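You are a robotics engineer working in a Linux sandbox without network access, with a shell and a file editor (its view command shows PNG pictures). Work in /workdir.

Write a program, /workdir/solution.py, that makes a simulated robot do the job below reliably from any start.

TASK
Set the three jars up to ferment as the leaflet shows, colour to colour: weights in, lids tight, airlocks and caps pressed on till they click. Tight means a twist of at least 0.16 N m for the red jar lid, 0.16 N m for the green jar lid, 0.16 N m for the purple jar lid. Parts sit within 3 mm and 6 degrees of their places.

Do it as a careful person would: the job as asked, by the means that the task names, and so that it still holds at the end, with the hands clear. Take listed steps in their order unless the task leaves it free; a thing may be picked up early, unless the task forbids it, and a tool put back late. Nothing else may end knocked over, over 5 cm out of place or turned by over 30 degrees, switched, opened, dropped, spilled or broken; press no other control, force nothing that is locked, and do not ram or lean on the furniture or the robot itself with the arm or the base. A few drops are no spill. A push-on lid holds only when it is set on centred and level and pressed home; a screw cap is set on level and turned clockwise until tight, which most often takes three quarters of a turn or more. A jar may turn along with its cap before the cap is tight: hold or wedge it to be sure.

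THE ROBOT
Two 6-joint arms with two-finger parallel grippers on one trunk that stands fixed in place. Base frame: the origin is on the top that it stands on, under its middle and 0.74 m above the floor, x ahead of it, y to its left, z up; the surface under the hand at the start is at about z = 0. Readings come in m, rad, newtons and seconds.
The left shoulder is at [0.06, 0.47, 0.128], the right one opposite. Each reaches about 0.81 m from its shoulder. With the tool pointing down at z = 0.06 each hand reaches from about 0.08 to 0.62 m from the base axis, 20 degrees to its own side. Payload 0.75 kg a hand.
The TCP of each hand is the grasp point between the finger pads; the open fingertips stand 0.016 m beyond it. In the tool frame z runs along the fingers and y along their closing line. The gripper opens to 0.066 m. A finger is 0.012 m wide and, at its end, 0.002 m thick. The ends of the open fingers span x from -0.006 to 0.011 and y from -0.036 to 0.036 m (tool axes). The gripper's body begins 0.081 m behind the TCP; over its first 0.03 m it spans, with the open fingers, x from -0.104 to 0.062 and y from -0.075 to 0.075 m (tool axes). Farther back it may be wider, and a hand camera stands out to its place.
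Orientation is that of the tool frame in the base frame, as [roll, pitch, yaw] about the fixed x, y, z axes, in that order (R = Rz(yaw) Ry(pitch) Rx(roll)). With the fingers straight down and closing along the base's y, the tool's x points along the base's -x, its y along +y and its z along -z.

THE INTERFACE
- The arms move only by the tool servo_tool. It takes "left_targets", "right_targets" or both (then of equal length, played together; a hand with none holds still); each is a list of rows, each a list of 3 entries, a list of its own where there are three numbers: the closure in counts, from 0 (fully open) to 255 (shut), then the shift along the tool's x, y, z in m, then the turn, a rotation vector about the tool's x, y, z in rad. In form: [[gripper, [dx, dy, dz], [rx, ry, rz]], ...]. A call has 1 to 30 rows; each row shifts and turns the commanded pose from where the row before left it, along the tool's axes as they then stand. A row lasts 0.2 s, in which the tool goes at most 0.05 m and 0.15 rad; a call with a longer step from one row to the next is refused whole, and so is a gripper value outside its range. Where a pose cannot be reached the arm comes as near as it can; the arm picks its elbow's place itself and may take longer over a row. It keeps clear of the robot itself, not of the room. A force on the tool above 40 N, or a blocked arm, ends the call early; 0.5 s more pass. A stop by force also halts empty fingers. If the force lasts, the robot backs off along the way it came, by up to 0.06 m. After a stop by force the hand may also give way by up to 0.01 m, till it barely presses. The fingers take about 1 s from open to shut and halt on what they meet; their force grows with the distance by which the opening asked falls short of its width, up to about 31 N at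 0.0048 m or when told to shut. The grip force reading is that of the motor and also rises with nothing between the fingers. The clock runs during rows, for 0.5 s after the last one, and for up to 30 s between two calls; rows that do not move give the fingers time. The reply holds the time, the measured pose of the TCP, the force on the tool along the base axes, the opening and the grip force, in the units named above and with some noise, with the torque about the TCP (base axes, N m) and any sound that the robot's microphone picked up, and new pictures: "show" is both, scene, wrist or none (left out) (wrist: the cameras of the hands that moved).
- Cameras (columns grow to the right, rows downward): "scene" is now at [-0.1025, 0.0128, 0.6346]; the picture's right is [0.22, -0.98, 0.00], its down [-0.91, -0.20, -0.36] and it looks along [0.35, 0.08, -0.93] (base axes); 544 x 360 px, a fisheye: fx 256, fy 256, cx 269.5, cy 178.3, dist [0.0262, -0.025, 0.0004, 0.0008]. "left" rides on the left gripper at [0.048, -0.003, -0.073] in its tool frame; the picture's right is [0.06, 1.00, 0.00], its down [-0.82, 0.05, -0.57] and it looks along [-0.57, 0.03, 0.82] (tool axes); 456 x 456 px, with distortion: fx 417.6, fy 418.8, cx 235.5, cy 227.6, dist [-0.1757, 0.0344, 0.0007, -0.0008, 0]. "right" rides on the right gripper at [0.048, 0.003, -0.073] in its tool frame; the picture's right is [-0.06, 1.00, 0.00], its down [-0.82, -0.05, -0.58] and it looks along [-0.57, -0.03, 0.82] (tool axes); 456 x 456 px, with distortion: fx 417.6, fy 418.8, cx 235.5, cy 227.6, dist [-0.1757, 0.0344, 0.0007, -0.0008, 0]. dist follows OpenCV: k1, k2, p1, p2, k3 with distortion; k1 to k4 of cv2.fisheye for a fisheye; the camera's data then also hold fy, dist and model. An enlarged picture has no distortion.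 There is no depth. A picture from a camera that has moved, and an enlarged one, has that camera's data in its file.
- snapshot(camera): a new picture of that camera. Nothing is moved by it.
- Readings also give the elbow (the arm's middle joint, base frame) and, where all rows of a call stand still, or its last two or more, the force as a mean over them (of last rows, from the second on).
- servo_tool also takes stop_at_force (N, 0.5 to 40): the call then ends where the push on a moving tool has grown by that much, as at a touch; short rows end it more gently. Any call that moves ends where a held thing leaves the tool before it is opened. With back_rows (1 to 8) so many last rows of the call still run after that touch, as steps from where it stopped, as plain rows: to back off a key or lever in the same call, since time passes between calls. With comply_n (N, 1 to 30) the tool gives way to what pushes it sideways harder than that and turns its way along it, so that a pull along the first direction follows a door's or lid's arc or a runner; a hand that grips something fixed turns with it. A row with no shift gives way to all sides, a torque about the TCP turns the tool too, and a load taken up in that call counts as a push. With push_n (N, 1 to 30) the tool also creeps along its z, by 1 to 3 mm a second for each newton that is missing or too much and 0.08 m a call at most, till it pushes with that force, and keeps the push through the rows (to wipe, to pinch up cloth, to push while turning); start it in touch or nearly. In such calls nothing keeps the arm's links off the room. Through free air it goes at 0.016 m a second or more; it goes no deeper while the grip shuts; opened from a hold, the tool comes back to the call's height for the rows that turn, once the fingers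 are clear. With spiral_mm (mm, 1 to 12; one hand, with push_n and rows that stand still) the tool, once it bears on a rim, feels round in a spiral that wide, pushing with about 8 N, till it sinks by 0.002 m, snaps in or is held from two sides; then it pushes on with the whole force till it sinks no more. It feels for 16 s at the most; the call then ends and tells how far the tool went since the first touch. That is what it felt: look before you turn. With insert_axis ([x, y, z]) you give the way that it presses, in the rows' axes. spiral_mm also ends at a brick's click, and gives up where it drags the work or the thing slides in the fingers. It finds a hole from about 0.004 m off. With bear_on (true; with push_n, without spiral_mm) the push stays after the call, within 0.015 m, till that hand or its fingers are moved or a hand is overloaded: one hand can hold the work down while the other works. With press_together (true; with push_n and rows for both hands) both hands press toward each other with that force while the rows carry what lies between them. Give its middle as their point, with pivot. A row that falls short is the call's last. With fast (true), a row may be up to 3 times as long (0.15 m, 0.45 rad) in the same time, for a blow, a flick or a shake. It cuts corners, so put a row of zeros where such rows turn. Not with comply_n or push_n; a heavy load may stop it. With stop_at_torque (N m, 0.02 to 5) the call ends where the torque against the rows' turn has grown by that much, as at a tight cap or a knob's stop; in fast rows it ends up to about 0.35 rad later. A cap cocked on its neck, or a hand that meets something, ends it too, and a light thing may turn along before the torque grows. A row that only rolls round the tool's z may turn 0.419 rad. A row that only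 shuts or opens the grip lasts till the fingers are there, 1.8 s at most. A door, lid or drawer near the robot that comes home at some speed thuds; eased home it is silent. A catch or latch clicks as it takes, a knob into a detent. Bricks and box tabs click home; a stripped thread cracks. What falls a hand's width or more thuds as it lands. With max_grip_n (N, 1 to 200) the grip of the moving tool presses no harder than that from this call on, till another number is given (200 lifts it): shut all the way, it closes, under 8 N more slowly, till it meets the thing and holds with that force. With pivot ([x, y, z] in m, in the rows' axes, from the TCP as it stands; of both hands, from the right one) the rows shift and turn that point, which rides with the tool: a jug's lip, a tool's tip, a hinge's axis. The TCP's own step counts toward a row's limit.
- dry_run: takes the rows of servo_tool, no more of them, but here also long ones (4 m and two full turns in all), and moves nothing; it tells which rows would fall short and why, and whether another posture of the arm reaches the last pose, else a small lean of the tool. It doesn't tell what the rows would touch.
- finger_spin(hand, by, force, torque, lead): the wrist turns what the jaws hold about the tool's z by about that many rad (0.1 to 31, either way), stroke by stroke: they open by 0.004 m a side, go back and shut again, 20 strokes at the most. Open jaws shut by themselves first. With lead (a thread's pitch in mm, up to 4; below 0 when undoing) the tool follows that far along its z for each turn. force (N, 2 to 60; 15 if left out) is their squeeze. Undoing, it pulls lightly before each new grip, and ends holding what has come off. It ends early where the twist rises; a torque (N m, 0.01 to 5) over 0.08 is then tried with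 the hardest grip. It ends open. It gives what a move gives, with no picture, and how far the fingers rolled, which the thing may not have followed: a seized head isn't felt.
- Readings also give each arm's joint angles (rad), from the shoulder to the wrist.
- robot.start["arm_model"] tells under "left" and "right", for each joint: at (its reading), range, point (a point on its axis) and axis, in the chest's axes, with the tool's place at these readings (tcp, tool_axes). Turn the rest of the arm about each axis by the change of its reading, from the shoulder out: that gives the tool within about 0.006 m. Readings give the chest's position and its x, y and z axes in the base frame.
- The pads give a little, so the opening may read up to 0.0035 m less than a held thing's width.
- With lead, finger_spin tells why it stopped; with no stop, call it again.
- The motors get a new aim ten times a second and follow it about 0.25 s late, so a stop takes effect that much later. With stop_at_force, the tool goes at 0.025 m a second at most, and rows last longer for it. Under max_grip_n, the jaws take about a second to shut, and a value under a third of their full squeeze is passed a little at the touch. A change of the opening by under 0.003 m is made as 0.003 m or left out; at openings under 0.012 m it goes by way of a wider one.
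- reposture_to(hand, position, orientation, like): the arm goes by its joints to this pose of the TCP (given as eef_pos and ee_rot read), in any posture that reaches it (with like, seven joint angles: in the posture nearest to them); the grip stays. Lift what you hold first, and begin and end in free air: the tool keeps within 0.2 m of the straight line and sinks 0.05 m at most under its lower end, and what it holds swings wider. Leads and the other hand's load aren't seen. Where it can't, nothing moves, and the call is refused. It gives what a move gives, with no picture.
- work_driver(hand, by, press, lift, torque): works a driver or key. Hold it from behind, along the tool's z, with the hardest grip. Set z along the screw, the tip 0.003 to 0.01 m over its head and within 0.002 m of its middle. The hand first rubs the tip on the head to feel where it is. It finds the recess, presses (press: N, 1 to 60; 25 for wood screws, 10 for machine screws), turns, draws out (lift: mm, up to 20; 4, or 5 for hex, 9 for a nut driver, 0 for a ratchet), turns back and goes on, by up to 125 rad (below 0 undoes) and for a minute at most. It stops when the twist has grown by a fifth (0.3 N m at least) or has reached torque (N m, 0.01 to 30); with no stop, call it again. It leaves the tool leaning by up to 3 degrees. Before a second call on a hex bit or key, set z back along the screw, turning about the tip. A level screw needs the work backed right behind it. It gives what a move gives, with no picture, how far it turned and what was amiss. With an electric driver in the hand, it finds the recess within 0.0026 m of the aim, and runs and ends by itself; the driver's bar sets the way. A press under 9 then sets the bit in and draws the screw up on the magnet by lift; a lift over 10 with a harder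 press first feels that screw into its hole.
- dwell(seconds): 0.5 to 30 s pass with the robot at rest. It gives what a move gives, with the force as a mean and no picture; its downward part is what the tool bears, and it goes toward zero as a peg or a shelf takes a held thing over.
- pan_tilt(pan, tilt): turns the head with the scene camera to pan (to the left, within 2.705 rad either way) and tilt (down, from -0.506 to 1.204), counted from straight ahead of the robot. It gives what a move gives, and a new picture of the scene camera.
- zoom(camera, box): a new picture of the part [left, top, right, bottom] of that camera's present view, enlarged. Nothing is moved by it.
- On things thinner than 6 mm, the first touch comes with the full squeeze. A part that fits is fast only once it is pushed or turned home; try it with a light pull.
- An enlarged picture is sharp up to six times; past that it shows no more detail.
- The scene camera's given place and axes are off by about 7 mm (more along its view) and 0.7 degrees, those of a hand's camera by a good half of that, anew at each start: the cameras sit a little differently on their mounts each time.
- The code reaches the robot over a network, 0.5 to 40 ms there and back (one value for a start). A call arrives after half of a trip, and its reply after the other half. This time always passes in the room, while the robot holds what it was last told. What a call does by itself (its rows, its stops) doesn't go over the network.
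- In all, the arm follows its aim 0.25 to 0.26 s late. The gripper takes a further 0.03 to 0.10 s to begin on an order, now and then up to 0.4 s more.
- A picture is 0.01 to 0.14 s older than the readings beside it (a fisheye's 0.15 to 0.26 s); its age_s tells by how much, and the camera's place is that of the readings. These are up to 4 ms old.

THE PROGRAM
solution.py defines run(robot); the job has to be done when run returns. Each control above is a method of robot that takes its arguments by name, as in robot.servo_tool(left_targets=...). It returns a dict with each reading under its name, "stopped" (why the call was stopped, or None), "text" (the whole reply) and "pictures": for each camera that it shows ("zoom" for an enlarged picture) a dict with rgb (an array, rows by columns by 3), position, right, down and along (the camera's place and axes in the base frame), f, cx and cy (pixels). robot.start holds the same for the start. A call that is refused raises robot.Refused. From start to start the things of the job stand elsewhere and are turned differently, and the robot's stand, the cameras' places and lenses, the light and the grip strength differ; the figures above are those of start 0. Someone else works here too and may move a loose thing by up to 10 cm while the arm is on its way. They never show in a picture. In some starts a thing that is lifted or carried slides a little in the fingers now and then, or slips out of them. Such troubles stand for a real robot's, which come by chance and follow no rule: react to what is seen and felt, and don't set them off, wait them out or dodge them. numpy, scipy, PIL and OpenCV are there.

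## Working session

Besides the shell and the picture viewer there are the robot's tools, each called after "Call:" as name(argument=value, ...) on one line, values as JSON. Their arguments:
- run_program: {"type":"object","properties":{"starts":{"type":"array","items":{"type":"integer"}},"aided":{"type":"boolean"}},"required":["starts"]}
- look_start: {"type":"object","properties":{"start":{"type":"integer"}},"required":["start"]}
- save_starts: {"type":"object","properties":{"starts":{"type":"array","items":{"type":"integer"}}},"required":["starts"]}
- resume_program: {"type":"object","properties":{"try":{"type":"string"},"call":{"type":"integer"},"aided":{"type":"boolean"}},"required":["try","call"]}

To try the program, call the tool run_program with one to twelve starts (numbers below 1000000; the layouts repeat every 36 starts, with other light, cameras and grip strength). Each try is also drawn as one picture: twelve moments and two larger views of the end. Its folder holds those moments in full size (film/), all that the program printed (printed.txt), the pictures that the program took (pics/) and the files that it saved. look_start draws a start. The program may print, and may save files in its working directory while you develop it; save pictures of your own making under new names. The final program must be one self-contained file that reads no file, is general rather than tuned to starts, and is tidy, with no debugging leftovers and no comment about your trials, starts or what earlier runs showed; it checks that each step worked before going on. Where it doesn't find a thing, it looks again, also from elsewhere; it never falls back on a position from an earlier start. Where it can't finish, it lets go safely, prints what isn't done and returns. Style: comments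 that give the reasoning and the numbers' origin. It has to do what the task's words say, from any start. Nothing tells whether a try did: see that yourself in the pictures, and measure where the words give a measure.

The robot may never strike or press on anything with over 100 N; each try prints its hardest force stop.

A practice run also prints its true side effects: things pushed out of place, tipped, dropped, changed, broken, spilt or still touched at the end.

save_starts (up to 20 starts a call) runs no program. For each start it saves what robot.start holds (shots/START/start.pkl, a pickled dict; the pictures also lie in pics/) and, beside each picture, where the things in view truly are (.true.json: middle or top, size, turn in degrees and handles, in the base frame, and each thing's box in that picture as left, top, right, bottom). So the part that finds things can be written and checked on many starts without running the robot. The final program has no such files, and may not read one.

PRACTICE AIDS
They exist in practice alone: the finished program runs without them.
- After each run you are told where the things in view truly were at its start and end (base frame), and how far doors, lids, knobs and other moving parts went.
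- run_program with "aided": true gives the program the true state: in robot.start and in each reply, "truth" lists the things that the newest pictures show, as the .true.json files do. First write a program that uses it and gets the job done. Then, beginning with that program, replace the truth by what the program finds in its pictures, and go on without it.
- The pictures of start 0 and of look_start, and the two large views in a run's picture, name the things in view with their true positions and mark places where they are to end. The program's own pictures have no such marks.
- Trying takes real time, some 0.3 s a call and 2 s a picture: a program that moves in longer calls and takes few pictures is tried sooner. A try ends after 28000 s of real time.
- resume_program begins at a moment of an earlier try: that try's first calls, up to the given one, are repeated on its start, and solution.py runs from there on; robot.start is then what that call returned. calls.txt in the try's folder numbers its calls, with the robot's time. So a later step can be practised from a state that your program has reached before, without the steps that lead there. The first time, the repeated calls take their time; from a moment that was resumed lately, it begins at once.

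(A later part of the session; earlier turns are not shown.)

```bash
cd /workdir && cat src/a_geometry.py src/b_view.py src/c_shapes.py
```

```text
import itertools

import cv2
import numpy as np
from scipy.spatial.transform import Rotation

MM = 0.001
DEG = np.pi / 180
EX, EY, EZ = np.eye(3)


class Trouble(Exception):
    """A step did not go as planned; the caller looks again and retries."""


# ---------------------------------------------------------------- geometry
# A pose is a 4 x 4 matrix. Lengths are in m and angles in rad.

def unit(v):
    return v / (np.linalg.norm(v, axis=-1, keepdims=True) + 1e-12)


def frame(position=(0, 0, 0), axes=np.eye(3)):
    pose = np.eye(4)
    pose[:3, :3], pose[:3, 3] = axes, position
    return pose


def shift(x=0.0, y=0.0, z=0.0):
    return frame((x, y, z))


def rotation(vector):
    return cv2.Rodrigues(np.array(vector, float))[0]


def rotvec(axes):
    return Rotation.from_matrix(axes[:3, :3]).as_rotvec()


def turn_y(angle):
    c, s = np.cos(angle), np.sin(angle)
    return np.array([[c, 0, s, 0], [0, 1, 0, 0], [-s, 0, c, 0], [0, 0, 0, 1]])


def turn_z(angle):
    c, s = np.cos(angle), np.sin(angle)
    return np.array([[c, -s, 0, 0], [s, c, 0, 0], [0, 0, 1, 0], [0, 0, 0, 1]])


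def inverse(pose):
    return frame(-pose[:3, 3] @ pose[:3, :3], pose[:3, :3].T)


def apply(pose, points):
    return np.asarray(points) @ pose[:3, :3].T + pose[:3, 3]


def nudged(pose, step):
    """The pose shifted by step[:3] and turned about its own origin by step[3:]."""
    return frame(pose[:3, 3] + step[:3], rotation(step[3:]) @ pose[:3, :3])


def difference(goal, pose):
    """The step with which nudged() takes pose to goal."""
    return np.r_[goal[:3, 3] - pose[:3, 3], rotvec(goal[:3, :3] @ pose[:3, :3].T)]


def angle_between(a, b):
    return np.arccos(np.clip(unit(a) @ unit(b), -1, 1))


def grid(*axes):
    return np.stack(np.meshgrid(*axes, indexing='ij'), -1).reshape(-1, len(axes))


def solve(residuals, x, mean, spread, scale, rounds=4):
    """Gauss-Newton with Cauchy weights (scale: the size of a fair residual) and
    a Gaussian prior. Returns the estimate and its covariance."""
    x = np.array(x, float)
    for _ in range(rounds):
        r = residuals(x)
        J = np.stack([(residuals(x + d) - r) * 1e3 for d in np.diag(spread) * 1e-3], 1)
        weighted = J.T / (scale ** 2 + r ** 2)
        cover = np.linalg.inv(weighted @ J + np.eye(len(x)))
        x -= spread * (cover @ (weighted @ r + (x - mean) / spread))
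    return x, cover * np.outer(spread, spread)


# -------------------------------------------------------------- kinematics
# Waist, shoulder, elbow, forearm roll, wrist pitch and wrist roll. The link
# lengths and the joints' ranges (less a margin) are those of the arm model.

SHOULDER = {'left': np.array([0.06, 0.47, 0.128]), 'right': np.array([0.06, -0.47, 0.128])}
UPPER_ARM, ELBOW_OFFSET, FOREARM, HAND = 0.30585, 0.19595, 0.3, 0.1997
JOINT_LOW = np.array([-2.9, -1.5, 0.42, -2.88, 0.25, -2.88])
JOINT_HIGH = np.array([2.9, 1.15, 2.95, 2.88, 2.13, 2.88])


def chain(side, q):
    """The tool's pose, and for each joint a point on its axis and the axis."""
    waist = turn_z(q[0])
    elbow = SHOULDER[side] + (waist @ turn_y(q[1] + ELBOW_OFFSET))[:3, 2] * UPPER_ARM
    fore = waist @ turn_y(q[1] + q[2])
    wrist = elbow + fore[:3, 2] * FOREARM
    rolled = fore @ turn_z(q[3])
    tool = rolled @ turn_y(q[4]) @ turn_z(q[5])
    tool[:3, 3] = wrist + tool[:3, 2] * HAND
    points = np.array([SHOULDER[side], SHOULDER[side], elbow, wrist, wrist, wrist])
    axes = np.array([EZ, waist[:3, 1], waist[:3, 1], fore[:3, 2], rolled[:3, 1], tool[:3, 2]])
    return tool, points, axes


def forward(side, q):
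    return chain(side, q)[0]


def jacobian(side, q):
    tool, points, axes = chain(side, q)
    return np.vstack([np.cross(axes, tool[:3, 3] - points).T, axes.T])


def backward(side, tool):
    """Joint angles for a tool pose (elbow up, wrist bent down), or None."""
    wrist = tool[:3, 3] - tool[:3, 2] * HAND - SHOULDER[side]
    waist, out, far = np.arctan2(wrist[1], wrist[0]), np.hypot(wrist[0], wrist[1]), np.linalg.norm(wrist)
    if not 0.05 < far < UPPER_ARM + FOREARM:
        return None
    upper = np.arctan2(out, wrist[2]) - np.arccos((UPPER_ARM ** 2 + far ** 2 - FOREARM ** 2) / (2 * UPPER_ARM * far))
    fore = np.arctan2(out - UPPER_ARM * np.sin(upper), wrist[2] - UPPER_ARM * np.cos(upper))
    W = (turn_z(waist) @ turn_y(fore)).T @ tool
    return np.array([waist, upper - ELBOW_OFFSET, fore - upper + ELBOW_OFFSET, np.arctan2(W[1, 2], W[0, 2]),
                     np.arccos(np.clip(W[2, 2], -1, 1)), np.arctan2(W[2, 1], -W[2, 0])])


def in_range(q):
    return q is not None and (q >= JOINT_LOW).all() and (q <= JOINT_HIGH).all()


def weight_torque(side, q, load=0.0):
    """Torque of the links' weight (rough masses) and of a load at each joint."""
    tool, points, axes = chain(side, q)
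    torque = np.zeros(6)
    for mass, centre, joints in ((0.8, 0.3 * points[1] + 0.7 * points[2], 2), (0.7, (points[2] + points[3]) / 2, 3),
                                 (0.9, points[3] + 0.085 * tool[:3, 2], 6), (load, tool[:3, 3], 6)):
        arm = centre - points
        torque[:joints] += 9.81 * mass * (axes[:, 1] * arm[:, 0] - axes[:, 0] * arm[:, 1])[:joints]
    return torque


def read_pose(reply, side):
    return frame(reply[side + '_eef_pos'], Rotation.from_euler('xyz', reply[side + '_ee_rot']).as_matrix())


def read_joints(reply, side):
    """The joint readings, sharpened by the pose reading, which has more digits."""
    q = np.array(reply[side + '_joint angles'])[[0, 1, 3, 4, 5, 6]]
    if side == 'left':
        q = q * [-1, 1, 1, -1, 1, -1]
    weights = np.array([10, 10, 10, 1, 1, 1])
    J = jacobian(side, q) * weights[:, None]
    error = difference(read_pose(reply, side), forward(side, q)) * weights
    return q + np.linalg.solve(J.T @ J + 0.5 * np.eye(6), J.T @ error)


# ---------------------------------------------------------------- pictures

class View:
    """A picture, balanced so that the white table reads (1, 1, 1), with its camera."""

    def __init__(self, picture, white=None):
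        u, _, vt = np.linalg.svd(np.array([picture['right'], picture['down'], picture['along']], float).T)
        self.pose = frame(picture['position'], u @ vt)
        self.focal = np.array([picture['f'], picture.get('fy', picture['f'])], float)
        self.centre = np.array([picture['cx'], picture['cy']], float)
        self.model, self.dist = picture.get('model'), picture.get('dist')
        rgb = np.asarray(picture['rgb'], np.float32)
        self.white = table_white(rgb) if white is None else white
        self.rgb = rgb / self.white
        self.size = np.array(rgb.shape[1::-1])
        self.hidden = np.zeros(rgb.shape[:2], np.float32)
        self.channels = {}

    @property
    def eye(self):
        return self.pose[:3, 3]

    def lens(self, ray):
        """OpenCV's two lens models, from camera axes to pixels."""
        depth = np.maximum(ray[..., 2], 1e-4)
        x, y, k = ray[..., 0] / depth, ray[..., 1] / depth, self.dist
        if self.model == 'fisheye':
            r = np.hypot(x, y) + 1e-12
            t = np.arctan(r)
            s = t * (1 + k[0] * t ** 2 + k[1] * t ** 4 + k[2] * t ** 6 + k[3] * t ** 8) / r
            x, y = x * s, y * s
        elif self.model:
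            m = np.minimum(x * x + y * y, 1.5)
            s = 1 + m * (k[0] + m * (k[1] + m * k[4]))
            x, y = (x * s + 2 * k[2] * x * y + k[3] * (m + 2 * x * x),
                    y * s + k[2] * (m + 2 * y * y) + 2 * k[3] * x * y)
        return np.stack([x, y], -1) * self.focal + self.centre

    def project(self, points):
        return self.lens((np.asarray(points) - self.eye) @ self.pose[:3, :3])

    def shows(self, pixels):
        inside = ((pixels > 3) & (pixels < self.size - 4)).all(-1)
        return inside & (sample(self.hidden, pixels) < 0.01)

    def channel(self, name):
        if name not in self.channels:
            self.channels[name] = colourness(self.rgb, name).astype(np.float32)
        return self.channels[name]


def table_white(rgb):
    """The table's colour: the median of the brighter, nearly grey pixels."""
    pixels = rgb[::4, ::4].reshape(-1, 3)
    top = pixels.max(1)
    grey = (top - pixels.min(1) < 0.25 * top) & (top >= np.median(top))
    return np.median(pixels[grey] if grey.sum() > 50 else pixels, 0).astype(np.float32) + 1


def colourness(rgb, name):
    """How much each pixel has of a colour, whatever the brightness: 0 for grey."""
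    r, g, b = rgb[..., 0], rgb[..., 1], rgb[..., 2]
    top = np.maximum(np.maximum(r, g), b)
    if name == 'dark':
        return -np.log(top + 0.25)
    if name == 'rack':
        return np.clip(np.max([colourness(rgb, n) for n in ('wood', 'red', 'green', 'purple')], 0), 0, 0.3)
    if name == 'glass':
        return (g - r - 3 * np.maximum(g - b - 0.05, 0) - np.maximum(b - g - 0.01, 0)) / (top + 0.08)
    if name == 'pickles':
        return (g - b - 2 * np.maximum(r - g, 0)) / (top + 0.08)
    if name == 'beets':
        return np.minimum(r - g, 2 * (b - g) + 0.04) / (top + 0.08)
    if name == 'wood':
        return 2 * np.minimum(r - g, g - b) / (top + 0.08)
    if name == 'red':
        return (np.minimum(r - g, r - b) - np.maximum(g - b, 0)) / (top + 0.08)
    if name == 'green':
        return np.minimum(g - r, g - b) / (top + 0.08)
    return np.minimum(b - g, 2 * (r - g)) / (top + 0.08)


def sample(image, pixels):
    """Bilinear samples; remap takes at most 32767 rows, hence the padded block."""
    flat = pixels.reshape(-1, 2)
    block = np.zeros((len(flat) // 256 + 1, 256, 2), np.float32)
    block.reshape(-1, 2)[:len(flat)] = flat
    values = cv2.remap(image, block, None, cv2.INTER_LINEAR, borderMode=cv2.BORDER_REPLICATE)
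    return values.reshape((-1,) + image.shape[2:])[:len(flat)].reshape(pixels.shape[:-1] + image.shape[2:])


def table_map(tiles, white):
    """Joins enlarged pictures of one camera into the picture that the camera
    would take if it looked straight down: a map of the table, 0.8 mm a pixel."""
    eye, step = np.array(tiles[0]['position']), 0.8 * MM
    x, y = np.arange(0.84, -0.06, -step), np.arange(0.76, -0.76, -step)
    total, weight = np.zeros((len(x), len(y), 3), np.float32), np.full((len(x), len(y)), 1e-6, np.float32)
    for tile in (View(t, np.float32(1)) for t in tiles):
        K = np.array([[tile.focal[0], 0, tile.centre[0]], [0, tile.focal[1], tile.centre[1]], [0, 0, 1]])
        H = K @ tile.pose[:3, :3].T @ np.array([[0, -step, x[0] - eye[0]], [-step, 0, y[0] - eye[1]], [0, 0, -eye[2]]])
        rim = np.minimum(*[np.minimum(k, n - 1 - k) for k, n in zip(np.indices(tile.size[::-1]), tile.size[::-1])])
        part, share = [cv2.warpPerspective(a, H, (len(y), len(x)), flags=cv2.INTER_LINEAR | cv2.WARP_INVERSE_MAP)
                       for a in (tile.rgb, rim.astype(np.float32) ** 2)]
        total += part * share[..., None]
        weight += share
    view = View(dict(rgb=total / weight[..., None], position=eye, right=-EY, down=-EX, along=-EZ, f=eye[2] / step,
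                     cx=(y[0] - eye[1]) / step, cy=(x[0] - eye[0]) / step), white)
    view.hidden = (weight < 4).astype(np.float32)
    return view


# ------------------------------------------------------------------ shapes
# Each shape tells which edges a camera sees of it: rows of point, tangent,
# outward normal and whether the edge is part of the outline.

def edge_rows(points, tangents, normals, outline):
    rows = np.empty((len(points), 10))
    rows[:, :3], rows[:, 3:6], rows[:, 6:9], rows[:, 9] = points, tangents, normals, outline
    return rows


class Box:
    def __init__(self, low, high):
        self.low, self.high = np.array(low) * MM, np.array(high) * MM

    def distance(self, points):
        d = np.maximum(self.low - points, points - self.high)
        return np.linalg.norm(np.maximum(d, 0), axis=-1) + np.minimum(d.max(-1), 0)

    def skin(self, step=12 * MM):
        points = grid(*[np.linspace(a, b, int((b - a) / step) + 2) for a, b in zip(self.low, self.high)])
        return points[self.distance(points) > -1e-6]

    def edges(self, eye):
        rows, ends, faces = [], (self.low, self.high), (eye < self.low, eye > self.high)
        for a, i, j in itertools.product(range(3), (0, 1), (0, 1)):
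            b, c = (a + 1) % 3, (a + 2) % 3
            if faces[i][b] or faces[j][c]:
                points = np.tile(ends[i] * np.eye(3)[b] + ends[j] * np.eye(3)[c], (int(4 + 150 * (self.high - self.low)[a]), 1))
                points[:, a] = np.linspace(self.low[a] + 4 * MM, self.high[a] - 4 * MM, len(points))
                normal = (2 * i - 1) * np.eye(3)[b] + (2 * j - 1) * np.eye(3)[c]
                rows.append(edge_rows(points, np.eye(3)[a], unit(normal), faces[i][b] != faces[j][c]))
        return np.vstack(rows)


class Lathe:
    """A round shape about z, from its (radius, height) profile in mm, bottom to top."""

    def __init__(self, *profile):
        self.profile = np.array([(0, profile[0][1]), *profile, (0, profile[-1][1])]) * MM
        self.steps = np.diff(self.profile, axis=0)
        self.normals = unit(self.steps[:, ::-1] * [1, -1])

    def radius(self, z):
        return np.interp(z, self.profile[1:-1, 1], self.profile[1:-1, 0], left=0, right=0)

    def distance(self, points):
        flat = np.stack([np.hypot(points[..., 0], points[..., 1]), points[..., 2]], -1)
        offset = flat[..., None, :] - self.profile[:-1]
        share = np.clip((offset * self.steps).sum(-1) / (self.steps ** 2).sum(-1), 0, 1)
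        d = np.linalg.norm(offset - share[..., None] * self.steps, axis=-1).min(-1)
        return np.where(flat[..., 0] < self.radius(flat[..., 1]), -d, d)

    def skin(self):
        around = np.linspace(0, 2 * np.pi, 12, endpoint=False)
        return np.array([(r * np.cos(a), r * np.sin(a), z) for r, z in self.profile[1:-1] for a in around])

    def edges(self, eye):
        rows, profile, normals = [], self.profile, self.normals
        around = np.linspace(0, 2 * np.pi, 40, endpoint=False)
        out = np.stack([np.cos(around), np.sin(around), 0 * around], 1)
        faces = normals[:, :1] * (out @ eye - profile[:-1, :1]) + normals[:, 1:] * (eye[2] - profile[:-1, 1:]) > 0
        for i in range(1, len(profile) - 1):
            (r, z), normal = profile[i], unit(normals[i - 1] + normals[i])
            convex = normals[i - 1] @ self.steps[i] < 0
            seen = faces[i - 1] | faces[i] if convex else faces[i - 1] & faces[i]
            seen &= np.arange(40) % (1 if r > 10 * MM else 2) == 0
            rows.append(edge_rows(out * r + EZ * z, np.cross(EZ, out), out * normal[0] + EZ * normal[1],
                                  faces[i - 1] != faces[i])[seen])
        for start, step, normal in zip(profile, self.steps, normals):
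            if abs(normal[0]) < 0.1:
                continue
            # Where the line of sight grazes this band of the surface.
            cosine = (start[0] - normal[1] * (eye[2] - start[1]) / normal[0]) / (np.hypot(*eye[:2]) + 1e-9)
            count = int(np.linalg.norm(step) / (2.5 * MM))
            if abs(cosine) < 1 and count:
                band = start + step * (np.arange(count)[:, None] + 0.5) / count
                for a in np.arctan2(eye[1], eye[0]) + np.arccos(cosine) * np.array([1, -1]):
                    plane = np.array([[np.cos(a), np.sin(a), 0], EZ])
                    rows.append(edge_rows(band @ plane, unit(step) @ plane, normal @ plane, True))
        rows = np.vstack(rows)
        return rows[~self.hides(rows[:, :3] + 0.4 * MM * rows[:, 6:9], eye)]

    def hides(self, points, eye):
        sight = points[:, None] + unit(eye - points)[:, None] * np.arange(1, 70, 1.5)[:, None] * MM
        return (np.hypot(sight[..., 0], sight[..., 1]) < self.radius(sight[..., 2])).any(1)


def placed(edges, pose):
    return np.c_[apply(pose, edges[:, :3]), edges[:, 3:6] @ pose[:3, :3].T, edges[:, 6:9] @ pose[:3, :3].T, edges[:, 9]]


def across(view, edges):
    """The edges' pixels and the outward direction across them in the picture."""
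    pixels = view.project(edges[:, :3])
    normals = unit(view.project(edges[:, :3] + 1e-4 * edges[:, 3:6]) - pixels)[:, ::-1] * [1, -1]
    outward = view.project(edges[:, :3] + 1e-4 * edges[:, 6:9]) - pixels
    return pixels, normals * np.where((outward * normals).sum(1) < 0, -1, 1)[:, None]


def match_edges(view, edges, reach, channel=None):
    """Seeks each edge within reach pixels across it: as a drop of the named
    channel on the way out, or else as any step of colour. Returns the pixels
    found, the directions of the search and the steps' heights (0: none)."""
    pixels, normals = across(view, edges)
    offsets = np.arange(-reach - 1.5, reach + 1.51, 0.5)
    lines = pixels[:, None] + normals[:, None] * offsets[:, None]
    strips = lines[:, :, None] + (normals[:, ::-1] * [1, -1])[:, None, None] * np.array([[-1], [0], [1]])
    profile = sample(view.channel(channel) if channel else view.rgb, strips).mean(2)
    steps = profile[:, :-4] - profile[:, 4:]
    if not channel:
        steps = np.linalg.norm(steps, axis=-1)
    peak = steps[:, 1:-1].argmax(1) + 1
    before, height, after = (steps[np.arange(len(peak)), peak + k] for k in (-1, 0, 1))
    clear = (height >= before) & (height >= after)
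    offset = offsets[peak + 2] + clear * 0.25 * (before - after) / np.minimum(before - 2 * height + after, -1e-9)
    found = pixels + normals * offset[:, None]
    return found, normals, height * (clear & view.shows(found) & view.shows(pixels))
```

```bash
cd /workdir && cat src/d_arm.py src/e_world.py
```

```text
# ---------------------------------------------------------------- the arms

FULL_OPENING = 0.066
# Spread of the errors of an arm's readings: offsets of the joints, their sag
# per N m, the place of the arm's foot and of the tool, and then the place and
# turn of the camera on its mount.
ARM_SPREAD = np.r_[np.array([1.2, 0.8, 0.8, 3.5, 2, 1.6]) * DEG, np.array([0.06, 0.18, 0.25, 0.35]) * DEG,
                   np.array([16, 10, 4, 1.2, 1.2, 1.4]) * MM]
MOUNT_SPREAD = np.r_[np.array([3, 3, 4.5]) * MM, np.full(3, 0.35 * DEG)]
# A joint stops short of its command by its friction (rad), which grows with its
# load, and it sags under that load (both in rad per N m).
FRICTION = np.array([3.3, 10, 3.5, 2.5, 5, 3.2]) * 1e-3
LOAD_FRICTION = np.array([0, 1.6, 1.5, 4, 2, 0]) * 1e-3
SAG = np.array([0, 3.2, 1.7, 11, 6, 0]) * 1e-3


def counts(opening):
    return int(np.clip(round(255 * (1 - opening / FULL_OPENING)), 0, 255))


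class Arm:
    """One arm. Joint angles are those of the readings; poses are true ones."""

    def __init__(self, robot, side):
        self.robot, self.side = robot, side
        self.error, self.mount = np.zeros(len(ARM_SPREAD)), np.zeros(6)
        self.learnt_lag = np.zeros((2, 6))
        self.grip, self.load = 0, 0.0
        self.held, self.in_hand = None, None
        self.note(robot.start)
        self.command = self.q

    def note(self, reply):
        self.reply, self.q, self.opening = reply, read_joints(reply, self.side), reply[self.side + '_width']
        return reply

    def call(self, control, **arguments):
        try:
            return self.note(getattr(self.robot, control)(**arguments))
        except self.robot.Refused as refusal:
            raise Trouble(f'{control} was refused: {refusal}') from refusal

    def offsets(self, q, error):
        return error[:6] + np.r_[0, error[6:10], 0] * weight_torque(self.side, q, self.load)

    def pose(self, q=None, error=None):
        q, error = self.q if q is None else q, self.error if error is None else error
        return shift(*error[10:13]) @ forward(self.side, q + self.offsets(q, error)) @ shift(*error[13:])

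    def joints_for(self, pose):
        q = backward(self.side, shift(*-self.error[10:13]) @ pose @ shift(*-self.error[13:]))
        if q is not None:
            q = q - self.offsets(q, self.error)
        return q if in_range(q) else None

    def lag(self, q, way):
        """Command less reading at which joints that move this way (-1, 0, 1) stop."""
        learnt = self.learnt_lag[0] * (1 - way) / 2 + self.learnt_lag[1] * (1 + way) / 2
        torque = weight_torque(self.side, q, self.load)
        return (FRICTION + LOAD_FRICTION * np.abs(torque)) * way - SAG * torque + learnt

    def send(self, commands, **options):
        """Plays joint commands as rows of servo_tool, the options going with the last call."""
        rows, at = [], forward(self.side, self.command)
        for q in commands:
            goal = forward(self.side, q)
            step = difference(goal, at)
            parts = int(max(np.linalg.norm(step[:3]) / 0.048, np.linalg.norm(step[3:]) / 0.145)) + 1
            for pose in [nudged(at, step * k / parts) for k in range(1, parts + 1)]:
                row, at = inverse(at) @ pose, pose
                rows.append([self.grip, row[:3, 3].tolist(), rotvec(row).tolist()])
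        self.command = commands[-1]
        for batch in np.array_split(np.arange(len(rows)), (len(rows) + 29) // 30):
            last = batch[-1] == len(rows) - 1
            self.call('servo_tool', **{self.side + '_targets': [rows[i] for i in batch]}, **(options if last else {}))
            if self.reply['stopped']:
                # A stop leaves the command near where the arm stands.
                self.command = self.q + self.lag(self.q, np.zeros(6))
                raise Trouble(f'the {self.side} arm was stopped: {self.reply["stopped"]}')

    def follow(self, path, pace=0.025, learn=True, **options):
        """Goes through a list of joint angles, at most pace m a row and easing
        in and out, with each joint's command ahead of it by that joint's lag."""
        path = np.array([self.q, *path])
        poses = [forward(self.side, q) for q in path]
        steps = np.array([difference(b, a) for a, b in zip(poses, poses[1:])])
        cost = np.max([np.linalg.norm(steps[:, :3], axis=1) / pace, np.linalg.norm(steps[:, 3:], axis=1) / 0.12,
                       np.abs(np.diff(path, axis=0)).max(1) / 0.16], 0)
        along = np.r_[0, np.cumsum(cost + 1e-6)]
        ease = min(0.3, along[-1] / 3)
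        marks = np.r_[0, np.linspace(ease, along[-1] - ease, int(along[-1] - 2 * ease) + 2), along[-1]]
        if np.abs(path[-1] - path[0]).max() < 0.015 and along[-1] < 1:
            marks = along[[0, -1]]
        points = np.array([np.interp(marks, along, joint) for joint in path.T]).T
        way, rest, commands = np.zeros(6), points[0], []
        for q in points[1:]:
            moves = np.abs(q - rest) > 0.0007
            way, rest = np.where(moves, np.sign(q - rest), way), np.where(moves, q, rest)
            commands.append(q + self.lag(q, way))
        self.send(commands, **options)
        if learn:
            self.learn_lag(path[0], path[-1], way)

    def learn_lag(self, start, goal, way):
        """A joint that ended off its goal shows by how much its lag was misjudged."""
        miss = np.clip(goal - self.q, -0.012, 0.012) * np.abs(way)
        self.learnt_lag += 0.7 * miss * np.array([way < 0, way > 0])
        self.learnt_lag = np.clip(self.learnt_lag, -0.02, 0.02)

    def line(self, goal, start=None):
        """Joint angles along the straight line to a pose, or None if it leaves the reach."""
        start = self.pose() if start is None else start
        step = difference(goal, start)
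        parts = int(max(np.linalg.norm(step[:3]) / 0.012, np.linalg.norm(step[3:]) / 0.1)) + 1
        path = [self.joints_for(nudged(start, step * k / parts)) for k in range(1, parts + 1)]
        if any(q is None for q in path) or np.abs(np.diff(path, axis=0)).max(initial=0) > 1:
            return None
        return path

    def glide(self, goal, pace=0.01, **options):
        path = self.line(goal)
        if path is None:
            raise Trouble(f'the {self.side} arm cannot reach that far')
        self.follow(path, pace, **options)

    def settle(self, goal, across=0.6 * MM, height=1.2 * MM, tries=4):
        """Repeats a small move until the readings say that the tool is there."""
        for _ in range(tries):
            miss = difference(goal, self.pose())
            if np.hypot(*miss[:2]) < across and abs(miss[2]) < height and np.linalg.norm(miss[3:]) < 0.6 * DEG:
                break
            self.glide(goal)

    def anchor(self):
        """Rows are relative, so after a stop the command is set anew by a small absolute move."""
        q = self.q + self.lag(self.q, np.zeros(6))
        pose = forward(self.side, q)
        self.call('reposture_to', hand=self.side, position=pose[:3, 3].tolist(),
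                  orientation=Rotation.from_matrix(pose[:3, :3]).as_euler('xyz').tolist())
        self.command = q

    def set_grip(self, opening, **options):
        self.grip = counts(opening)
        self.send([self.command], **options)

    def view(self, reply=None):
        """The hand camera's picture, with its true pose and the fingers masked out."""
        reply = reply or self.call('snapshot', camera=self.side)
        view = View(reply['pictures'][self.side])
        view.q, view.opening = read_joints(reply, self.side), reply[self.side + '_width']
        view.given_mount = inverse(read_pose(reply, self.side)) @ view.pose
        self.locate(view)
        return view

    def locate(self, view):
        view.pose = view.mount = nudged(view.given_mount, self.mount)
        view.hidden = finger_mask(view)
        view.pose = self.pose(view.q) @ view.mount


# The outline of a finger as the hand's camera sees it (tool axes, mm, y counted
# from the pad): the tip's edge, the outer edge and the inner edge.
FINGER_OUTLINE = np.array([[(8, 0, 16), (-1.8, 0, 16)], [(8.26, 1, 16), (15.15, 17.7, -20)],
                           [(-1.8, 0, 16), (-20.2, 5.06, -35)]]) * MM


def finger_edges(opening):
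    rows = []
    for (a, b), (low, high, count), normal in zip(FINGER_OUTLINE, ((0.2, 0.8, 6), (0.06, 1, 14), (0.05, 1, 16)),
                                                  ((0, -1, 0), (0.5, 0.5, 1), (0, -1, 0))):
        points = a + (b - a) * np.linspace(low, high, count)[:, None] + EY * opening / 2
        rows.append(edge_rows(points, unit(b - a), normal, True))
    rows = np.vstack(rows)
    return np.vstack([rows, rows * ([1, -1, 1] * 3 + [1])])


def finger_mask(view):
    """The pixels that the fingers cover; the view's pose is in the tool's frame."""
    mask = np.zeros(view.size[::-1], np.uint8)
    outer, inner = (a + (b - a) * np.linspace(0, 1.25, 12)[:, None] for a, b in FINGER_OUTLINE[1:])
    for sign in (1, -1):
        pixels = view.project((np.vstack([outer[::-1], inner]) + EY * view.opening / 2) * [1, sign, 1])
        far = view.centre[0] + 900 * sign
        pixels = np.vstack([pixels, (pixels[-1, 0], 900), (far, 900), (far, pixels[0, 1])])
        cv2.fillPoly(mask, [np.round(pixels).astype(np.int32)], 1)
    return cv2.dilate(mask, np.ones((7, 7))).astype(np.float32)


# --------------------------------------------------------------- the things
# Sizes in mm. A part's frame is the one in which it ends: z up, origin under its middle.

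COLOURS = ('red', 'green', 'purple')
RACK_BODY = Box((-43.7, -150, 0), (43.7, 150, 38))
POCKET_Y = {'red': 0.105, 'green': 0.0, 'purple': -0.105}
LEAFLET_LEAN = 28 * DEG


class Kind:
    """solids: what must not be bumped into. looks: the pieces that show in its
    colour. spot: a point that is sure to show in that colour."""

    def __init__(self, name, solids, looks=None, spot=(0, 0, 0)):
        self.name, self.solids, self.looks, self.spot = name, solids, looks or solids[:1], np.array(spot) * MM
        self.skin = np.vstack([solid.skin() for solid in solids])
        self.middle = (self.skin.min(0) + self.skin.max(0)) / 2
        self.extent = np.linalg.norm(self.skin - self.middle, axis=1).max()

    def edges(self, eye):
        rows = self.looks[0].edges(eye)
        for inner in self.looks[1:]:
            more = inner.edges(eye)
            rows = np.vstack([rows, more[~self.looks[0].hides(more[:, :3], eye)]])
        return rows


RACK = Kind('rack', [RACK_BODY, Box((-13, -176, 0), (13, 176, 7))], spot=(-37, 0, 38))
BLOCK = Kind('block', [Box((-29, -97, 0), (29, 97, 22))], spot=(0, 35, 22))
LEAFLET = Kind('leaflet', [Box((-3, -212, 0), (90, 212, 300))])
# Of a jar, only the vegetables show well.
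JAR = Kind('jar', [Box((-28, -28, 0), (28, 28, 85)), Lathe((24, 85), (24, 110))],
           [Box((-24, -24, 3), (24, 24, 81))], (0, 0, 35))
WEIGHT = Kind('weight', [Lathe((18, 0), (19, 1), (19, 7), (17, 9), (7, 9), (7, 21), (5, 23))], spot=(0, 0, 14))
LID = Kind('lid', [Lathe((27.7, 0), (27.5, 15.2), (10, 15.2), (10, 20.2))], spot=(-20, 0, 15))
# An airlock shows its stem, collar, neck and cone, and a bell inside its clear body.
AIRLOCK_STEM = ((2, 0), (4, 2.5), (4, 9), (8.6, 9), (8.6, 14), (6.1, 14), (6.1, 26.5), (13.7, 33))
AIRLOCK = Kind('airlock', [Lathe(*AIRLOCK_STEM, (15.8, 35.3), (15.8, 58), (15.8, 81))],
               [Lathe(*AIRLOCK_STEM), Lathe((9, 39), (9, 65), (6.5, 68))], (0, 0, 22))
CAP = Kind('cap', [Lathe((18.9, 0), (18.9, 10.5), (15.9, 14))], spot=(0, 0, 14))
# The robot's own standing parts: the head's leaning pole and the arms' feet.
POLE = Kind('pole', [Lathe((45, 0), (45, 30), (35, 30), (35, 700))])
FOOT = Kind('foot', [Lathe((105, 0), (105, 60), (70, 80), (70, 170))])


class Thing:
    def __init__(self, kind, colour=None, pose=None):
        self.kind, self.colour, self.pose = kind, colour, pose
        self.done = False
        self.channel = {'green': 'pickles', 'purple': 'beets'}.get(colour, colour) if kind is JAR else colour

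    def __str__(self):
        return f'{self.colour} {self.kind.name}'

    @property
    def middle(self):
        return apply(self.pose, self.kind.middle)


def hand_points(opening):
    """Points on the gripper (tool axes) and the room that each needs round it."""
    z = np.array([16, 8, 0, -10, -20, -32, -44, -56, -68])
    back, front = np.interp(-z, [-16, 35, 70], [-5, -21, -26]), np.interp(-z, [-16, 20, 70], [10, 17, 22])
    inner, outer = np.interp(-z, [0, 35], [0, 4]), np.interp(-z, [-16, 20, 80], [2.5, 18.5, 42])
    finger = np.vstack([np.c_[x, y, z] for x in (back, (back + front) / 2, front) for y in (inner, outer)])
    finger = finger * MM + EY * opening / 2
    points = np.vstack([finger, finger * [1, -1, 1], HAND_BODY])
    return points, np.where(np.arange(len(points)) < 2 * len(finger), 0, 3 * MM)


# The gripper's body: the fingers' rail, the camera, the bracket opposite to it, the motor.
HAND_BODY = np.vstack([box.skin(0.02) for box in (
    Box((-28, -75, -112), (28, 75, -81)), Box((28, -20, -105), (63, 20, -62)),
    Box((-104, -23, -135), (-28, 23, -81)), Box((-35, -40, -175), (35, 40, -112)))])


class World:
    def __init__(self):
        self.rack, self.block, self.leaflet = Thing(RACK, 'rack'), Thing(BLOCK, 'wood'), Thing(LEAFLET)
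        self.parts = [Thing(kind, 'glass' if kind is WEIGHT else colour)
                      for kind in (JAR, WEIGHT, LID, AIRLOCK, CAP) for colour in COLOURS]
        self.fixed = [self.rack, self.block, self.leaflet, Thing(POLE, pose=turn_y(-9 * DEG)),
                      *(Thing(FOOT, pose=shift(*s[:2])) for s in SHOULDER.values())]

    def part(self, kind, colour):
        return next(p for p in self.parts if p.kind is kind and p.colour == colour)

    def distance(self, points, skip=()):
        """From each point to the nearest thing (the table aside), up to 0.09 m."""
        result = np.full(points.shape[:-1], 0.09)
        for thing in self.fixed + self.parts:
            if thing.pose is not None and thing not in skip:
                offset = points - thing.middle
                near = np.einsum('...i,...i', offset, offset) < (thing.kind.extent + 0.09) ** 2
                local = apply(inverse(thing.pose), points[near])
                result[near] = np.min([result[near], *(solid.distance(local) for solid in thing.kind.solids)], 0)
        return result

    def clearance(self, arm, joints, opening, carried=None, skip=(), table=0.0):
        """The least room round the arm, its hand and the points that it carries,
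        for each set of joint angles. Fingers and load count the table as lying
        that much lower, since they have to work right on it."""
        points, room = hand_points(opening)
        if carried is not None:
            points, room = np.vstack([points, carried]), np.r_[room, np.zeros(len(carried))]
        cloud = []
        for q in joints:
            tool, (_, _, elbow, wrist, _, _), _ = chain(arm.side, q + arm.error[:6])
            links = np.vstack([np.linspace(elbow, wrist, 9), wrist + 0.03 * tool[:3, 2]])
            cloud.append(np.vstack([apply(tool, points), links]) + arm.error[10:13])
        cloud, room = np.array(cloud), np.r_[room, np.full(10, 0.042)]
        return (np.minimum(self.distance(cloud, skip), cloud[..., 2] + table * (room == 0)) - room).min(1)
```

```bash
cd /workdir && cat src/f_find.py src/g_route.py
```

```text
# ---------------------------------------------------------- finding things

# The step in each channel at which an outline counts as fully there.
CONTRAST = {'red': 0.15, 'green': 0.15, 'purple': 0.15, 'pickles': 0.09, 'beets': 0.06, 'glass': 0.05,
            'wood': 0.12, 'rack': 0.2}
TABLE_LOW, TABLE_HIGH = np.array([-0.03, -0.64]), np.array([0.68, 0.64])


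def outline(view, kind, pose):
    edges = kind.edges(apply(inverse(pose), view.eye))
    return placed(edges[edges[:, 9] > 0], pose)


def misfits(matches):
    return np.concatenate([((view.project(points) - found) * normals).sum(1) for view, points, found, normals in matches])


def contrast(view, thing, pose, shifts, hidden):
    """For each shift of the pose: how much of the outline has the thing's
    colour just inside it and not just outside, from 0 to 1."""
    edges = outline(view, thing.kind, pose)
    edges = edges[::len(edges) // 100 + 1]
    pixels, normals = across(view, edges)
    gap = normals * 2.2 * MM * view.focal[0] / ((pose[:3, 3] - view.eye) @ view.pose[:3, 2])
    pixels = view.project(edges[:, :3] + shifts[:, None])
    channel, full = view.channel(thing.channel), CONTRAST[thing.channel]
    inner, outer = sample(channel, pixels - gap), sample(channel, pixels + gap)
    step = np.clip((np.minimum(inner, 2.5 * full) - np.maximum(outer, -0.3 * full)) / full, -0.3, 1)
    return np.where(view.shows(pixels) & (sample(hidden, pixels - gap) < 0.5), step, 0.2).mean(1)


def lying(heading, pitch=0.0, height=16 * MM):
    """An airlock on its side, the axis at its middle so high, its open end raised by pitch."""
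    return shift(z=height) @ turn_z(heading) @ turn_y(np.pi / 2 - pitch) @ shift(z=-AIRLOCK.middle[2])


def attitudes(kind):
    """The ways in which a thing may rest on the table."""
    if kind is AIRLOCK:
        return [lying(heading * DEG) for heading in range(0, 360, 10)]
    turns = {JAR: range(0, 90, 10), BLOCK: range(0, 180, 4), RACK: [0]}.get(kind, [0])
    return [turn_z(angle * DEG) for angle in turns]


def search(view, thing, world, hidden, near=None, radius=0.0):
    """The pose on the table that fits the picture best, and its contrast."""
    kind, poses = thing.kind, attitudes(thing.kind)
    low, high = (TABLE_LOW, TABLE_HIGH) if near is None else (near[:2] - radius, near[:2] + radius)
    pitch = 4 * MM if kind in (JAR, BLOCK, RACK) else 2.5 * MM
    spots = grid(np.arange(low[0], high[0], pitch), np.arange(low[1], high[1], pitch), [apply(poses[0], kind.spot)[2]])
    pixels = view.project(spots)
    coloured = sample(view.channel(thing.channel), pixels) > 0.5 * CONTRAST[thing.channel]
    spots = spots[coloured & view.shows(pixels) & (sample(hidden, pixels) < 0.5)]
    if kind is not RACK:
        spots = spots[world.distance(spots, [world.block, *world.parts]) > 3 * MM]
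    cells = np.unique(np.round(spots[:, :2] / 0.07) @ [1, 1000], return_inverse=True)[1]
    best, best_pose = 0.0, None
    for group in (spots[cells == cell] for cell in np.unique(cells)):
        for attitude in poses:
            pose = frame(group.mean(0) - apply(attitude, kind.spot)) @ attitude
            scores = contrast(view, thing, pose, group - group.mean(0), hidden)
            if scores.max() > best:
                best, best_pose = scores.max(), frame(group[scores.argmax()] - group.mean(0)) @ pose
    return best_pose, best


def refine(views, thing, pose, spread, world=None, start=5 * MM):
    """Fits the pose to the edges in the views, by steps about the thing's middle
    of about the given spread. Returns the pose and the share of the outline in
    view that then lies on an edge. Edges are first taken in the thing's colour,
    which ignores shadows, and last in all colours, which is sharper."""
    kind = thing.kind
    middle, back, step = pose @ shift(*kind.middle), shift(*-kind.middle), np.zeros(6)
    for reach in (start, start * 0.6, 2 * MM, 1.2 * MM, 0.8 * MM, 0.6 * MM):
        pose, matches, count = nudged(middle, step) @ back, [], 0
        fine = reach < 1 * MM and kind is not JAR
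        for view in views:
            edges = kind.edges(apply(inverse(pose), view.eye))
            edges = edges if fine else edges[edges[:, 9] > 0]
            points = apply(pose, edges[:, :3])
            seen = view.shows(view.project(points))
            if world is not None:
                sight = points[:, None] + unit(view.eye - points)[:, None] * np.arange(4, 130, 5)[:, None] * MM
                seen &= world.distance(sight, [thing]).min(1) > 0
            if not seen.any():
                continue
            edges = edges[seen]
            pixels = max(reach * view.focal[0] / ((middle[:3, 3] - view.eye) @ view.pose[:3, 2]), 1.5)
            found, normals, steps = match_edges(view, placed(edges, pose), round(2 * pixels) / 2, None if fine else thing.channel)
            good = steps > (0.035 if fine else 0.15 * CONTRAST[thing.channel])
            matches.append((view, edges[good, :3], found[good], normals[good], edges[good, 9] > 0))
            count += edges[:, 9].sum()
        if sum(len(m[1]) for m in matches) < 12:
            return pose, 0.0

        def residuals(x):
            moved = nudged(middle, x) @ back
            return misfits([(m[0], apply(moved, m[1]), m[2], m[3]) for m in matches])
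        step, _ = solve(residuals, step, 0, spread, max(pixels / 3, 0.6), 3)
    close = np.abs(residuals(step)) < (2.0 if kind is JAR else 1.0)
    return nudged(middle, step) @ back, (close & np.concatenate([m[4] for m in matches])).sum() / max(count, 25)


def resting(kind, height=1.5 * MM):
    """How far a thing on the table may be off a first guess, for refine()."""
    return np.array([5 * MM, 5 * MM, height, 0.15 * DEG, 0.15 * DEG, (6 if kind in (JAR, AIRLOCK, BLOCK, RACK) else 0.01) * DEG])


def blank(view, hidden, thing):
    """Marks the pixels that a known thing covers, so that nothing else is made of them."""
    for solid in thing.kind.solids:
        pixels = view.project(apply(thing.pose, solid.skin()))
        if np.abs(pixels).max() < 5000:
            hull = cv2.convexHull(np.round(pixels).astype(np.int32))
            cv2.fillConvexPoly(hidden, hull, 1)
            cv2.polylines(hidden, [hull], True, 1, 5)


def find_leaflet(view):
    """By its print: the digits 5 and 6 and two dark drawings of the rack, with
    blank paper round them (mm to the left of its middle, and up the sheet)."""
    marks = np.array([(191, 127), (91, 127), (25, 57), (0, 53), (-25, 49), (-120, 67), (-150, 67), (-180, 67),
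                      (0, 20), (-150, 30), (-150, 100), (-50, 125), (-100, 40), (150, 12), (60, 100), (30, 125)])
    points = apply(turn_y(LEAFLET_LEAN), np.c_[np.zeros(len(marks)), marks] * MM)
    dark = cv2.GaussianBlur(view.channel('dark'), (0, 0), 4)
    places, best, best_pose = grid(np.arange(0.36, 0.7, 0.004), np.arange(-0.35, 0.35, 0.004), [0]), 0, None
    for angle in np.arange(-30, 31, 2) * DEG:
        values = sample(dark, view.project(places[:, None] + apply(turn_z(angle), points)))
        scores = np.sort(values[:, :8])[:, 1:6].mean(1) - np.sort(values[:, 8:])[:, 2:7].mean(1)
        if scores.max() > best:
            best, best_pose = scores.max(), frame(places[scores.argmax()]) @ turn_z(angle) @ turn_y(LEAFLET_LEAN)
    return best_pose, best


class Head:
    """The scene camera, turned so that it sees the whole table."""

    def __init__(self, robot):
        self.robot, self.correction = robot, np.zeros(6)
        self.wide = View(robot.pan_tilt(pan=0, tilt=1.1)['pictures']['scene'])

    def zoom(self, centre, side):
        corner = np.clip(centre - side / 2, 0, self.wide.size - side)
        return self.robot.zoom(camera='scene', box=[int(k) for k in (*corner, *(corner + side))])['pictures']['zoom']

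    def map(self):
        corners = self.wide.project(grid([0, 0.3, 0.64], [-0.62, 0, 0.62], [0, 0.1]))
        low, high = corners.min(0), corners.max(0)
        side = ((high - low) / [4, 2]).max() + 6
        centres = grid(*[np.linspace(a + side / 2, b - side / 2, n) for a, b, n in zip(low, high, (4, 2))])
        view = table_map([self.zoom(centre, side) for centre in centres], None)
        view.pose = nudged(view.pose, self.correction)
        return view

    def close_up(self, point):
        view = View(self.zoom(self.wide.project(point), 70))
        view.pose = nudged(view.pose, self.correction)
        return view

    def find_rack(self, view, world):
        """The rack fixes the frame of all later work. It is level and on the
        table, which also corrects the height and lean of this camera."""
        rack, given = world.rack, view.pose
        rack.pose, score = search(view, rack, world, view.hidden, np.array([0.3, 0]), 0.25)
        if score < 0.5:
            raise Trouble('the rack was not found')
        start, x = rack.pose, np.zeros(6)

        def residuals(x):
            self.correction = np.r_[0, 0, x[3:], 0]
            view.pose, rack.pose = nudged(given, self.correction), nudged(start, np.r_[x[:2], 0, 0, 0, x[2]])
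            return misfits([(view, apply(rack.pose, local), found, normals)])
        for reach in (8, 5, 3, 2, 2):
            _, points, found, normals = match_rack(view, rack, reach)
            local = apply(inverse(rack.pose), points)
            x, _ = solve(residuals, x, 0, np.array([0.03, 0.03, 3 * DEG, 0.008, 0.7 * DEG, 0.7 * DEG]), max(reach / 4, 0.4))
            residuals(x)


def match_rack(view, rack, reach):
    edges = outline(view, RACK, rack.pose)
    found, normals, steps = match_edges(view, edges, reach, 'rack' if reach > 2 else None)
    return view, edges[steps > 0.06, :3], found[steps > 0.06], normals[steps > 0.06]


def in_block(view, thing, world, hidden):
    """An airlock may still stand in one of the block's three holes, on its collar."""
    shifts = grid([0], [-0.07, 0, 0.07], [0]) @ world.block.pose[:3, :3].T
    pose = world.block.pose @ shift(z=13 * MM)
    scores = contrast(view, thing, pose, shifts, hidden)
    return frame(shifts[scores.argmax()]) @ pose, scores.max()


def survey(view, world, things):
    """Finds the things in a map of the table, the surest kinds first. One that
    does not show keeps the place where it was last seen."""
    hidden = view.hidden.copy()
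    for thing in world.parts:
        if thing.pose is not None and thing not in things:
            blank(view, hidden, thing)
    found = {}
    for thing in sorted(things, key=lambda t: (BLOCK, JAR, LID, AIRLOCK, CAP, WEIGHT).index(t.kind)):
        pose, score = search(view, thing, world, hidden)
        if thing.kind is AIRLOCK and world.block.pose is not None:
            pose, score = max((pose, score), in_block(view, thing, world, hidden), key=lambda c: c[1])
        if score > 0.42:
            found[thing] = score
            thing.pose, _ = refine([view], thing, pose, resting(thing.kind, 0.1 * MM), start=3 * MM)
            if thing.kind is not BLOCK:
                blank(view, hidden, thing)
    return found


# ------------------------------------------------------------------ routes

TRAVEL_ROOM = 0.018


def carried_points(arm):
    return None if arm.held is None else apply(arm.in_hand, arm.held.kind.skin)


def raised(arm, q, height, inward):
    """The way from q straight up to a height, drawn toward the shoulder by at least inward."""
    start = arm.pose(q)
    toward = unit((SHOULDER[arm.side] - start[:3, 3]) * [1, 1, 0])
    for pull in inward + np.array([0, 0.02, 0.05, 0.09]):
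        path = arm.line(nudged(start, np.r_[toward * pull + EZ * max(height - start[2, 3], 0), 0, 0, 0]), start)
        if path is not None:
            return [q, *path]
    return None


def swing(arm, start, goal):
    """The way by the joints; an open jar is kept upright along it."""
    path = list(np.linspace(start, goal, int(np.abs(goal - start).max() / 0.04) + 2))
    if arm.held is not None and arm.held.kind is JAR:
        for i in range(1, len(path) - 1):
            pose = arm.pose(path[i])
            q = arm.joints_for(nudged(pose, np.r_[0, 0, 0, np.cross((pose @ arm.in_hand)[:3, 2], EZ)]))
            if q is None or np.abs(q - path[i]).max() > 0.6:
                return None
            path[i] = q
    return path


def route(world, arm, goal, opening):
    """The lowest clear way to the goal: up, across, down. Low, so that whatever
    slips from the fingers falls as short a way as can be."""
    carried = carried_points(arm)
    at_ends = world.clearance(arm, [arm.q, goal], opening, carried)
    ends = np.array([arm.pose()[:3, 3], arm.pose(goal)[:3, 3]])
    best, best_room = None, -np.inf
    heights = np.arange(ends[:, 2].min(), 0.36, 0.02)
    for height, inward in sorted(itertools.product(heights, (0, 0.06, 0.14)), key=lambda c: c[0] + 1.5 * c[1]):
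        up, down = raised(arm, arm.q, height, inward), raised(arm, goal, height, inward)
        over = up and down and swing(arm, up[-1], down[-1])
        if not over:
            continue
        path = up + over[1:-1] + down[::-1]
        # Near its ends the way can have no more room than the ends have.
        gone = np.linalg.norm(np.array([arm.pose(q)[:3, 3] for q in path])[:, None] - ends, axis=2)
        needed = np.minimum((at_ends - 2 * MM + 0.15 * gone).min(1), TRAVEL_ROOM)
        room = (world.clearance(arm, path, opening, carried) - needed).min()
        if room >= 0:
            return path[1:]
        if room > best_room:
            best, best_room = path[1:], room
    if best_room < -0.012:
        raise Trouble(f'no clear way for the {arm.side} arm')
    return best


def travel(world, arm, goal, **options):
    arm.follow(route(world, arm, goal, max(arm.opening, FULL_OPENING * (1 - arm.grip / 255))), **options)


def parking(arm):
    """High up beside the table, out of the head's sight of it and of the other arm's way."""
    return np.array([0.45 * np.sign(SHOULDER[arm.side][1]), -0.78, 1.87, 0, 1.75, 0])


def park(world, arm):
    if np.abs(arm.q - parking(arm)).max() > 0.1:
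        travel(world, arm, parking(arm), pace=0.035)


# ------------------------------------------------------------- calibration
# The hands truly lie degrees off their readings. The rack is screwed down and
# of known size, so each arm looks at it from several sides, and the errors of
# its joints are fitted to those pictures. The fingers' edges, seen in the same
# pictures, tell how the camera sits on the hand.

CAMERA = frame((0.048, 0, -0.073)) @ turn_y(-34.8 * DEG)


def calibration_postures(world, arm, count):
    """Clear postures with the rack in view, as unlike each other as can be."""
    random, found = np.random.default_rng(0), []
    for _ in range(1500):
        heading, tilt, roll, along, far = random.uniform((-np.pi, 0, -np.pi, -0.1, 0.19), (np.pi, 0.8, np.pi, 0.1, 0.28))
        camera = turn_z(heading) @ turn_y(np.pi - tilt) @ turn_z(roll) @ CAMERA
        camera[:3, 3] = apply(world.rack.pose, (0, along, 0.03)) - far * camera[:3, 2]
        q = arm.joints_for(camera @ inverse(CAMERA)) if camera[2, 2] < -0.6 else None
        if q is not None and q[2] > 0.6 and q[4] > 0.5 and abs(q[3]) < 1.2:
            found.append(q)
    found = np.array(found)[world.clearance(arm, found, FULL_OPENING) > 0.04]
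    if len(found) < count:
        raise Trouble(f'the {arm.side} arm has no clear view of the rack')
    scaled, chosen = found / found.std(0), [0]
    while len(chosen) < count:
        chosen.append(np.linalg.norm(scaled[:, None] - scaled[chosen], axis=2).min(1).argmax())
    return sorted(found[chosen], key=lambda q: q[5])


def fit_mount(arm, views):
    for reach in (25, 14, 8, 5, 3, 2):
        matches = []
        for view in views:
            view.pose, edges = nudged(view.given_mount, arm.mount), finger_edges(view.opening)
            view.hidden = np.zeros_like(view.hidden)
            found, normals, steps = match_edges(view, edges, reach, 'dark')
            matches.append((view, edges[steps > 0.3, :3], found[steps > 0.3], normals[steps > 0.3]))

        def residuals(mount):
            for view in views:
                view.pose = nudged(view.given_mount, mount)
            return misfits(matches)
        arm.mount, _ = solve(residuals, arm.mount, 0, MOUNT_SPREAD, max(reach / 3, 0.4))
    for view in views:
        arm.locate(view)


def aim_at_rack(view, rack):
    """Turns and shifts one view until the rack's outline lies on the picture."""
    start, edges = view.pose, outline(view, RACK, rack.pose)
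    wood = cv2.GaussianBlur(view.channel('rack'), (0, 0), 2)
    turns = Rotation.from_rotvec(grid(*[np.arange(-7, 7.1, 1) * DEG] * 3))
    axes = turns.as_matrix() @ start[:3, :3]
    inner, outer = (view.lens((edges[:, :3] + side * 3 * MM * edges[:, 6:9] - view.eye) @ axes) for side in (-1, 1))
    score = ((sample(wood, inner) - sample(wood, outer)) * view.shows(outer)).sum(1)
    step = np.r_[0, 0, 0, turns.as_rotvec()[score.argmax()]]
    for reach in (12, 8, 5, 3):
        view.pose = nudged(start, step)
        match = match_rack(view, rack, reach)

        def residuals(x):
            view.pose = nudged(start, x)
            return misfits([match])
        step, _ = solve(residuals, step, 0, np.r_[np.full(3, 0.015), np.full(3, 0.08)], reach / 4)
    return match


def fit_arm(arm, views, rack):
    """Returns how far the rack's edges lie off the fit in each view, in pixels."""
    matches = [aim_at_rack(view, rack) for view in views]

    def residuals(error):
        for view in views:
            view.pose = arm.pose(view.q, error) @ view.mount
        return misfits(matches)
    for scale, reach in ((20, 0), (6, 0), (2, 6), (1, 3), (0.6, 2), (0.5, 0)):
        arm.error, _ = solve(residuals, arm.error, 0, ARM_SPREAD, scale)
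        residuals(arm.error)
        if reach:
            matches = [match_rack(view, rack, reach) for view in views]
    return np.array([np.median(np.abs(misfits([m]))) if len(m[1]) > 20 else np.inf for m in matches])


def calibrate(world, arm):
    views = []
    for i, q in enumerate(calibration_postures(world, arm, 8)):
        arm.grip = counts((0.066, 0.04, 0.055, 0.025)[i % 4])
        travel(world, arm, q)
        arm.send([arm.command] * 2, show='wrist')
        views.append(arm.view(arm.reply))
    fit_mount(arm, views)
    return fit_arm(arm, views, world.rack), views
```

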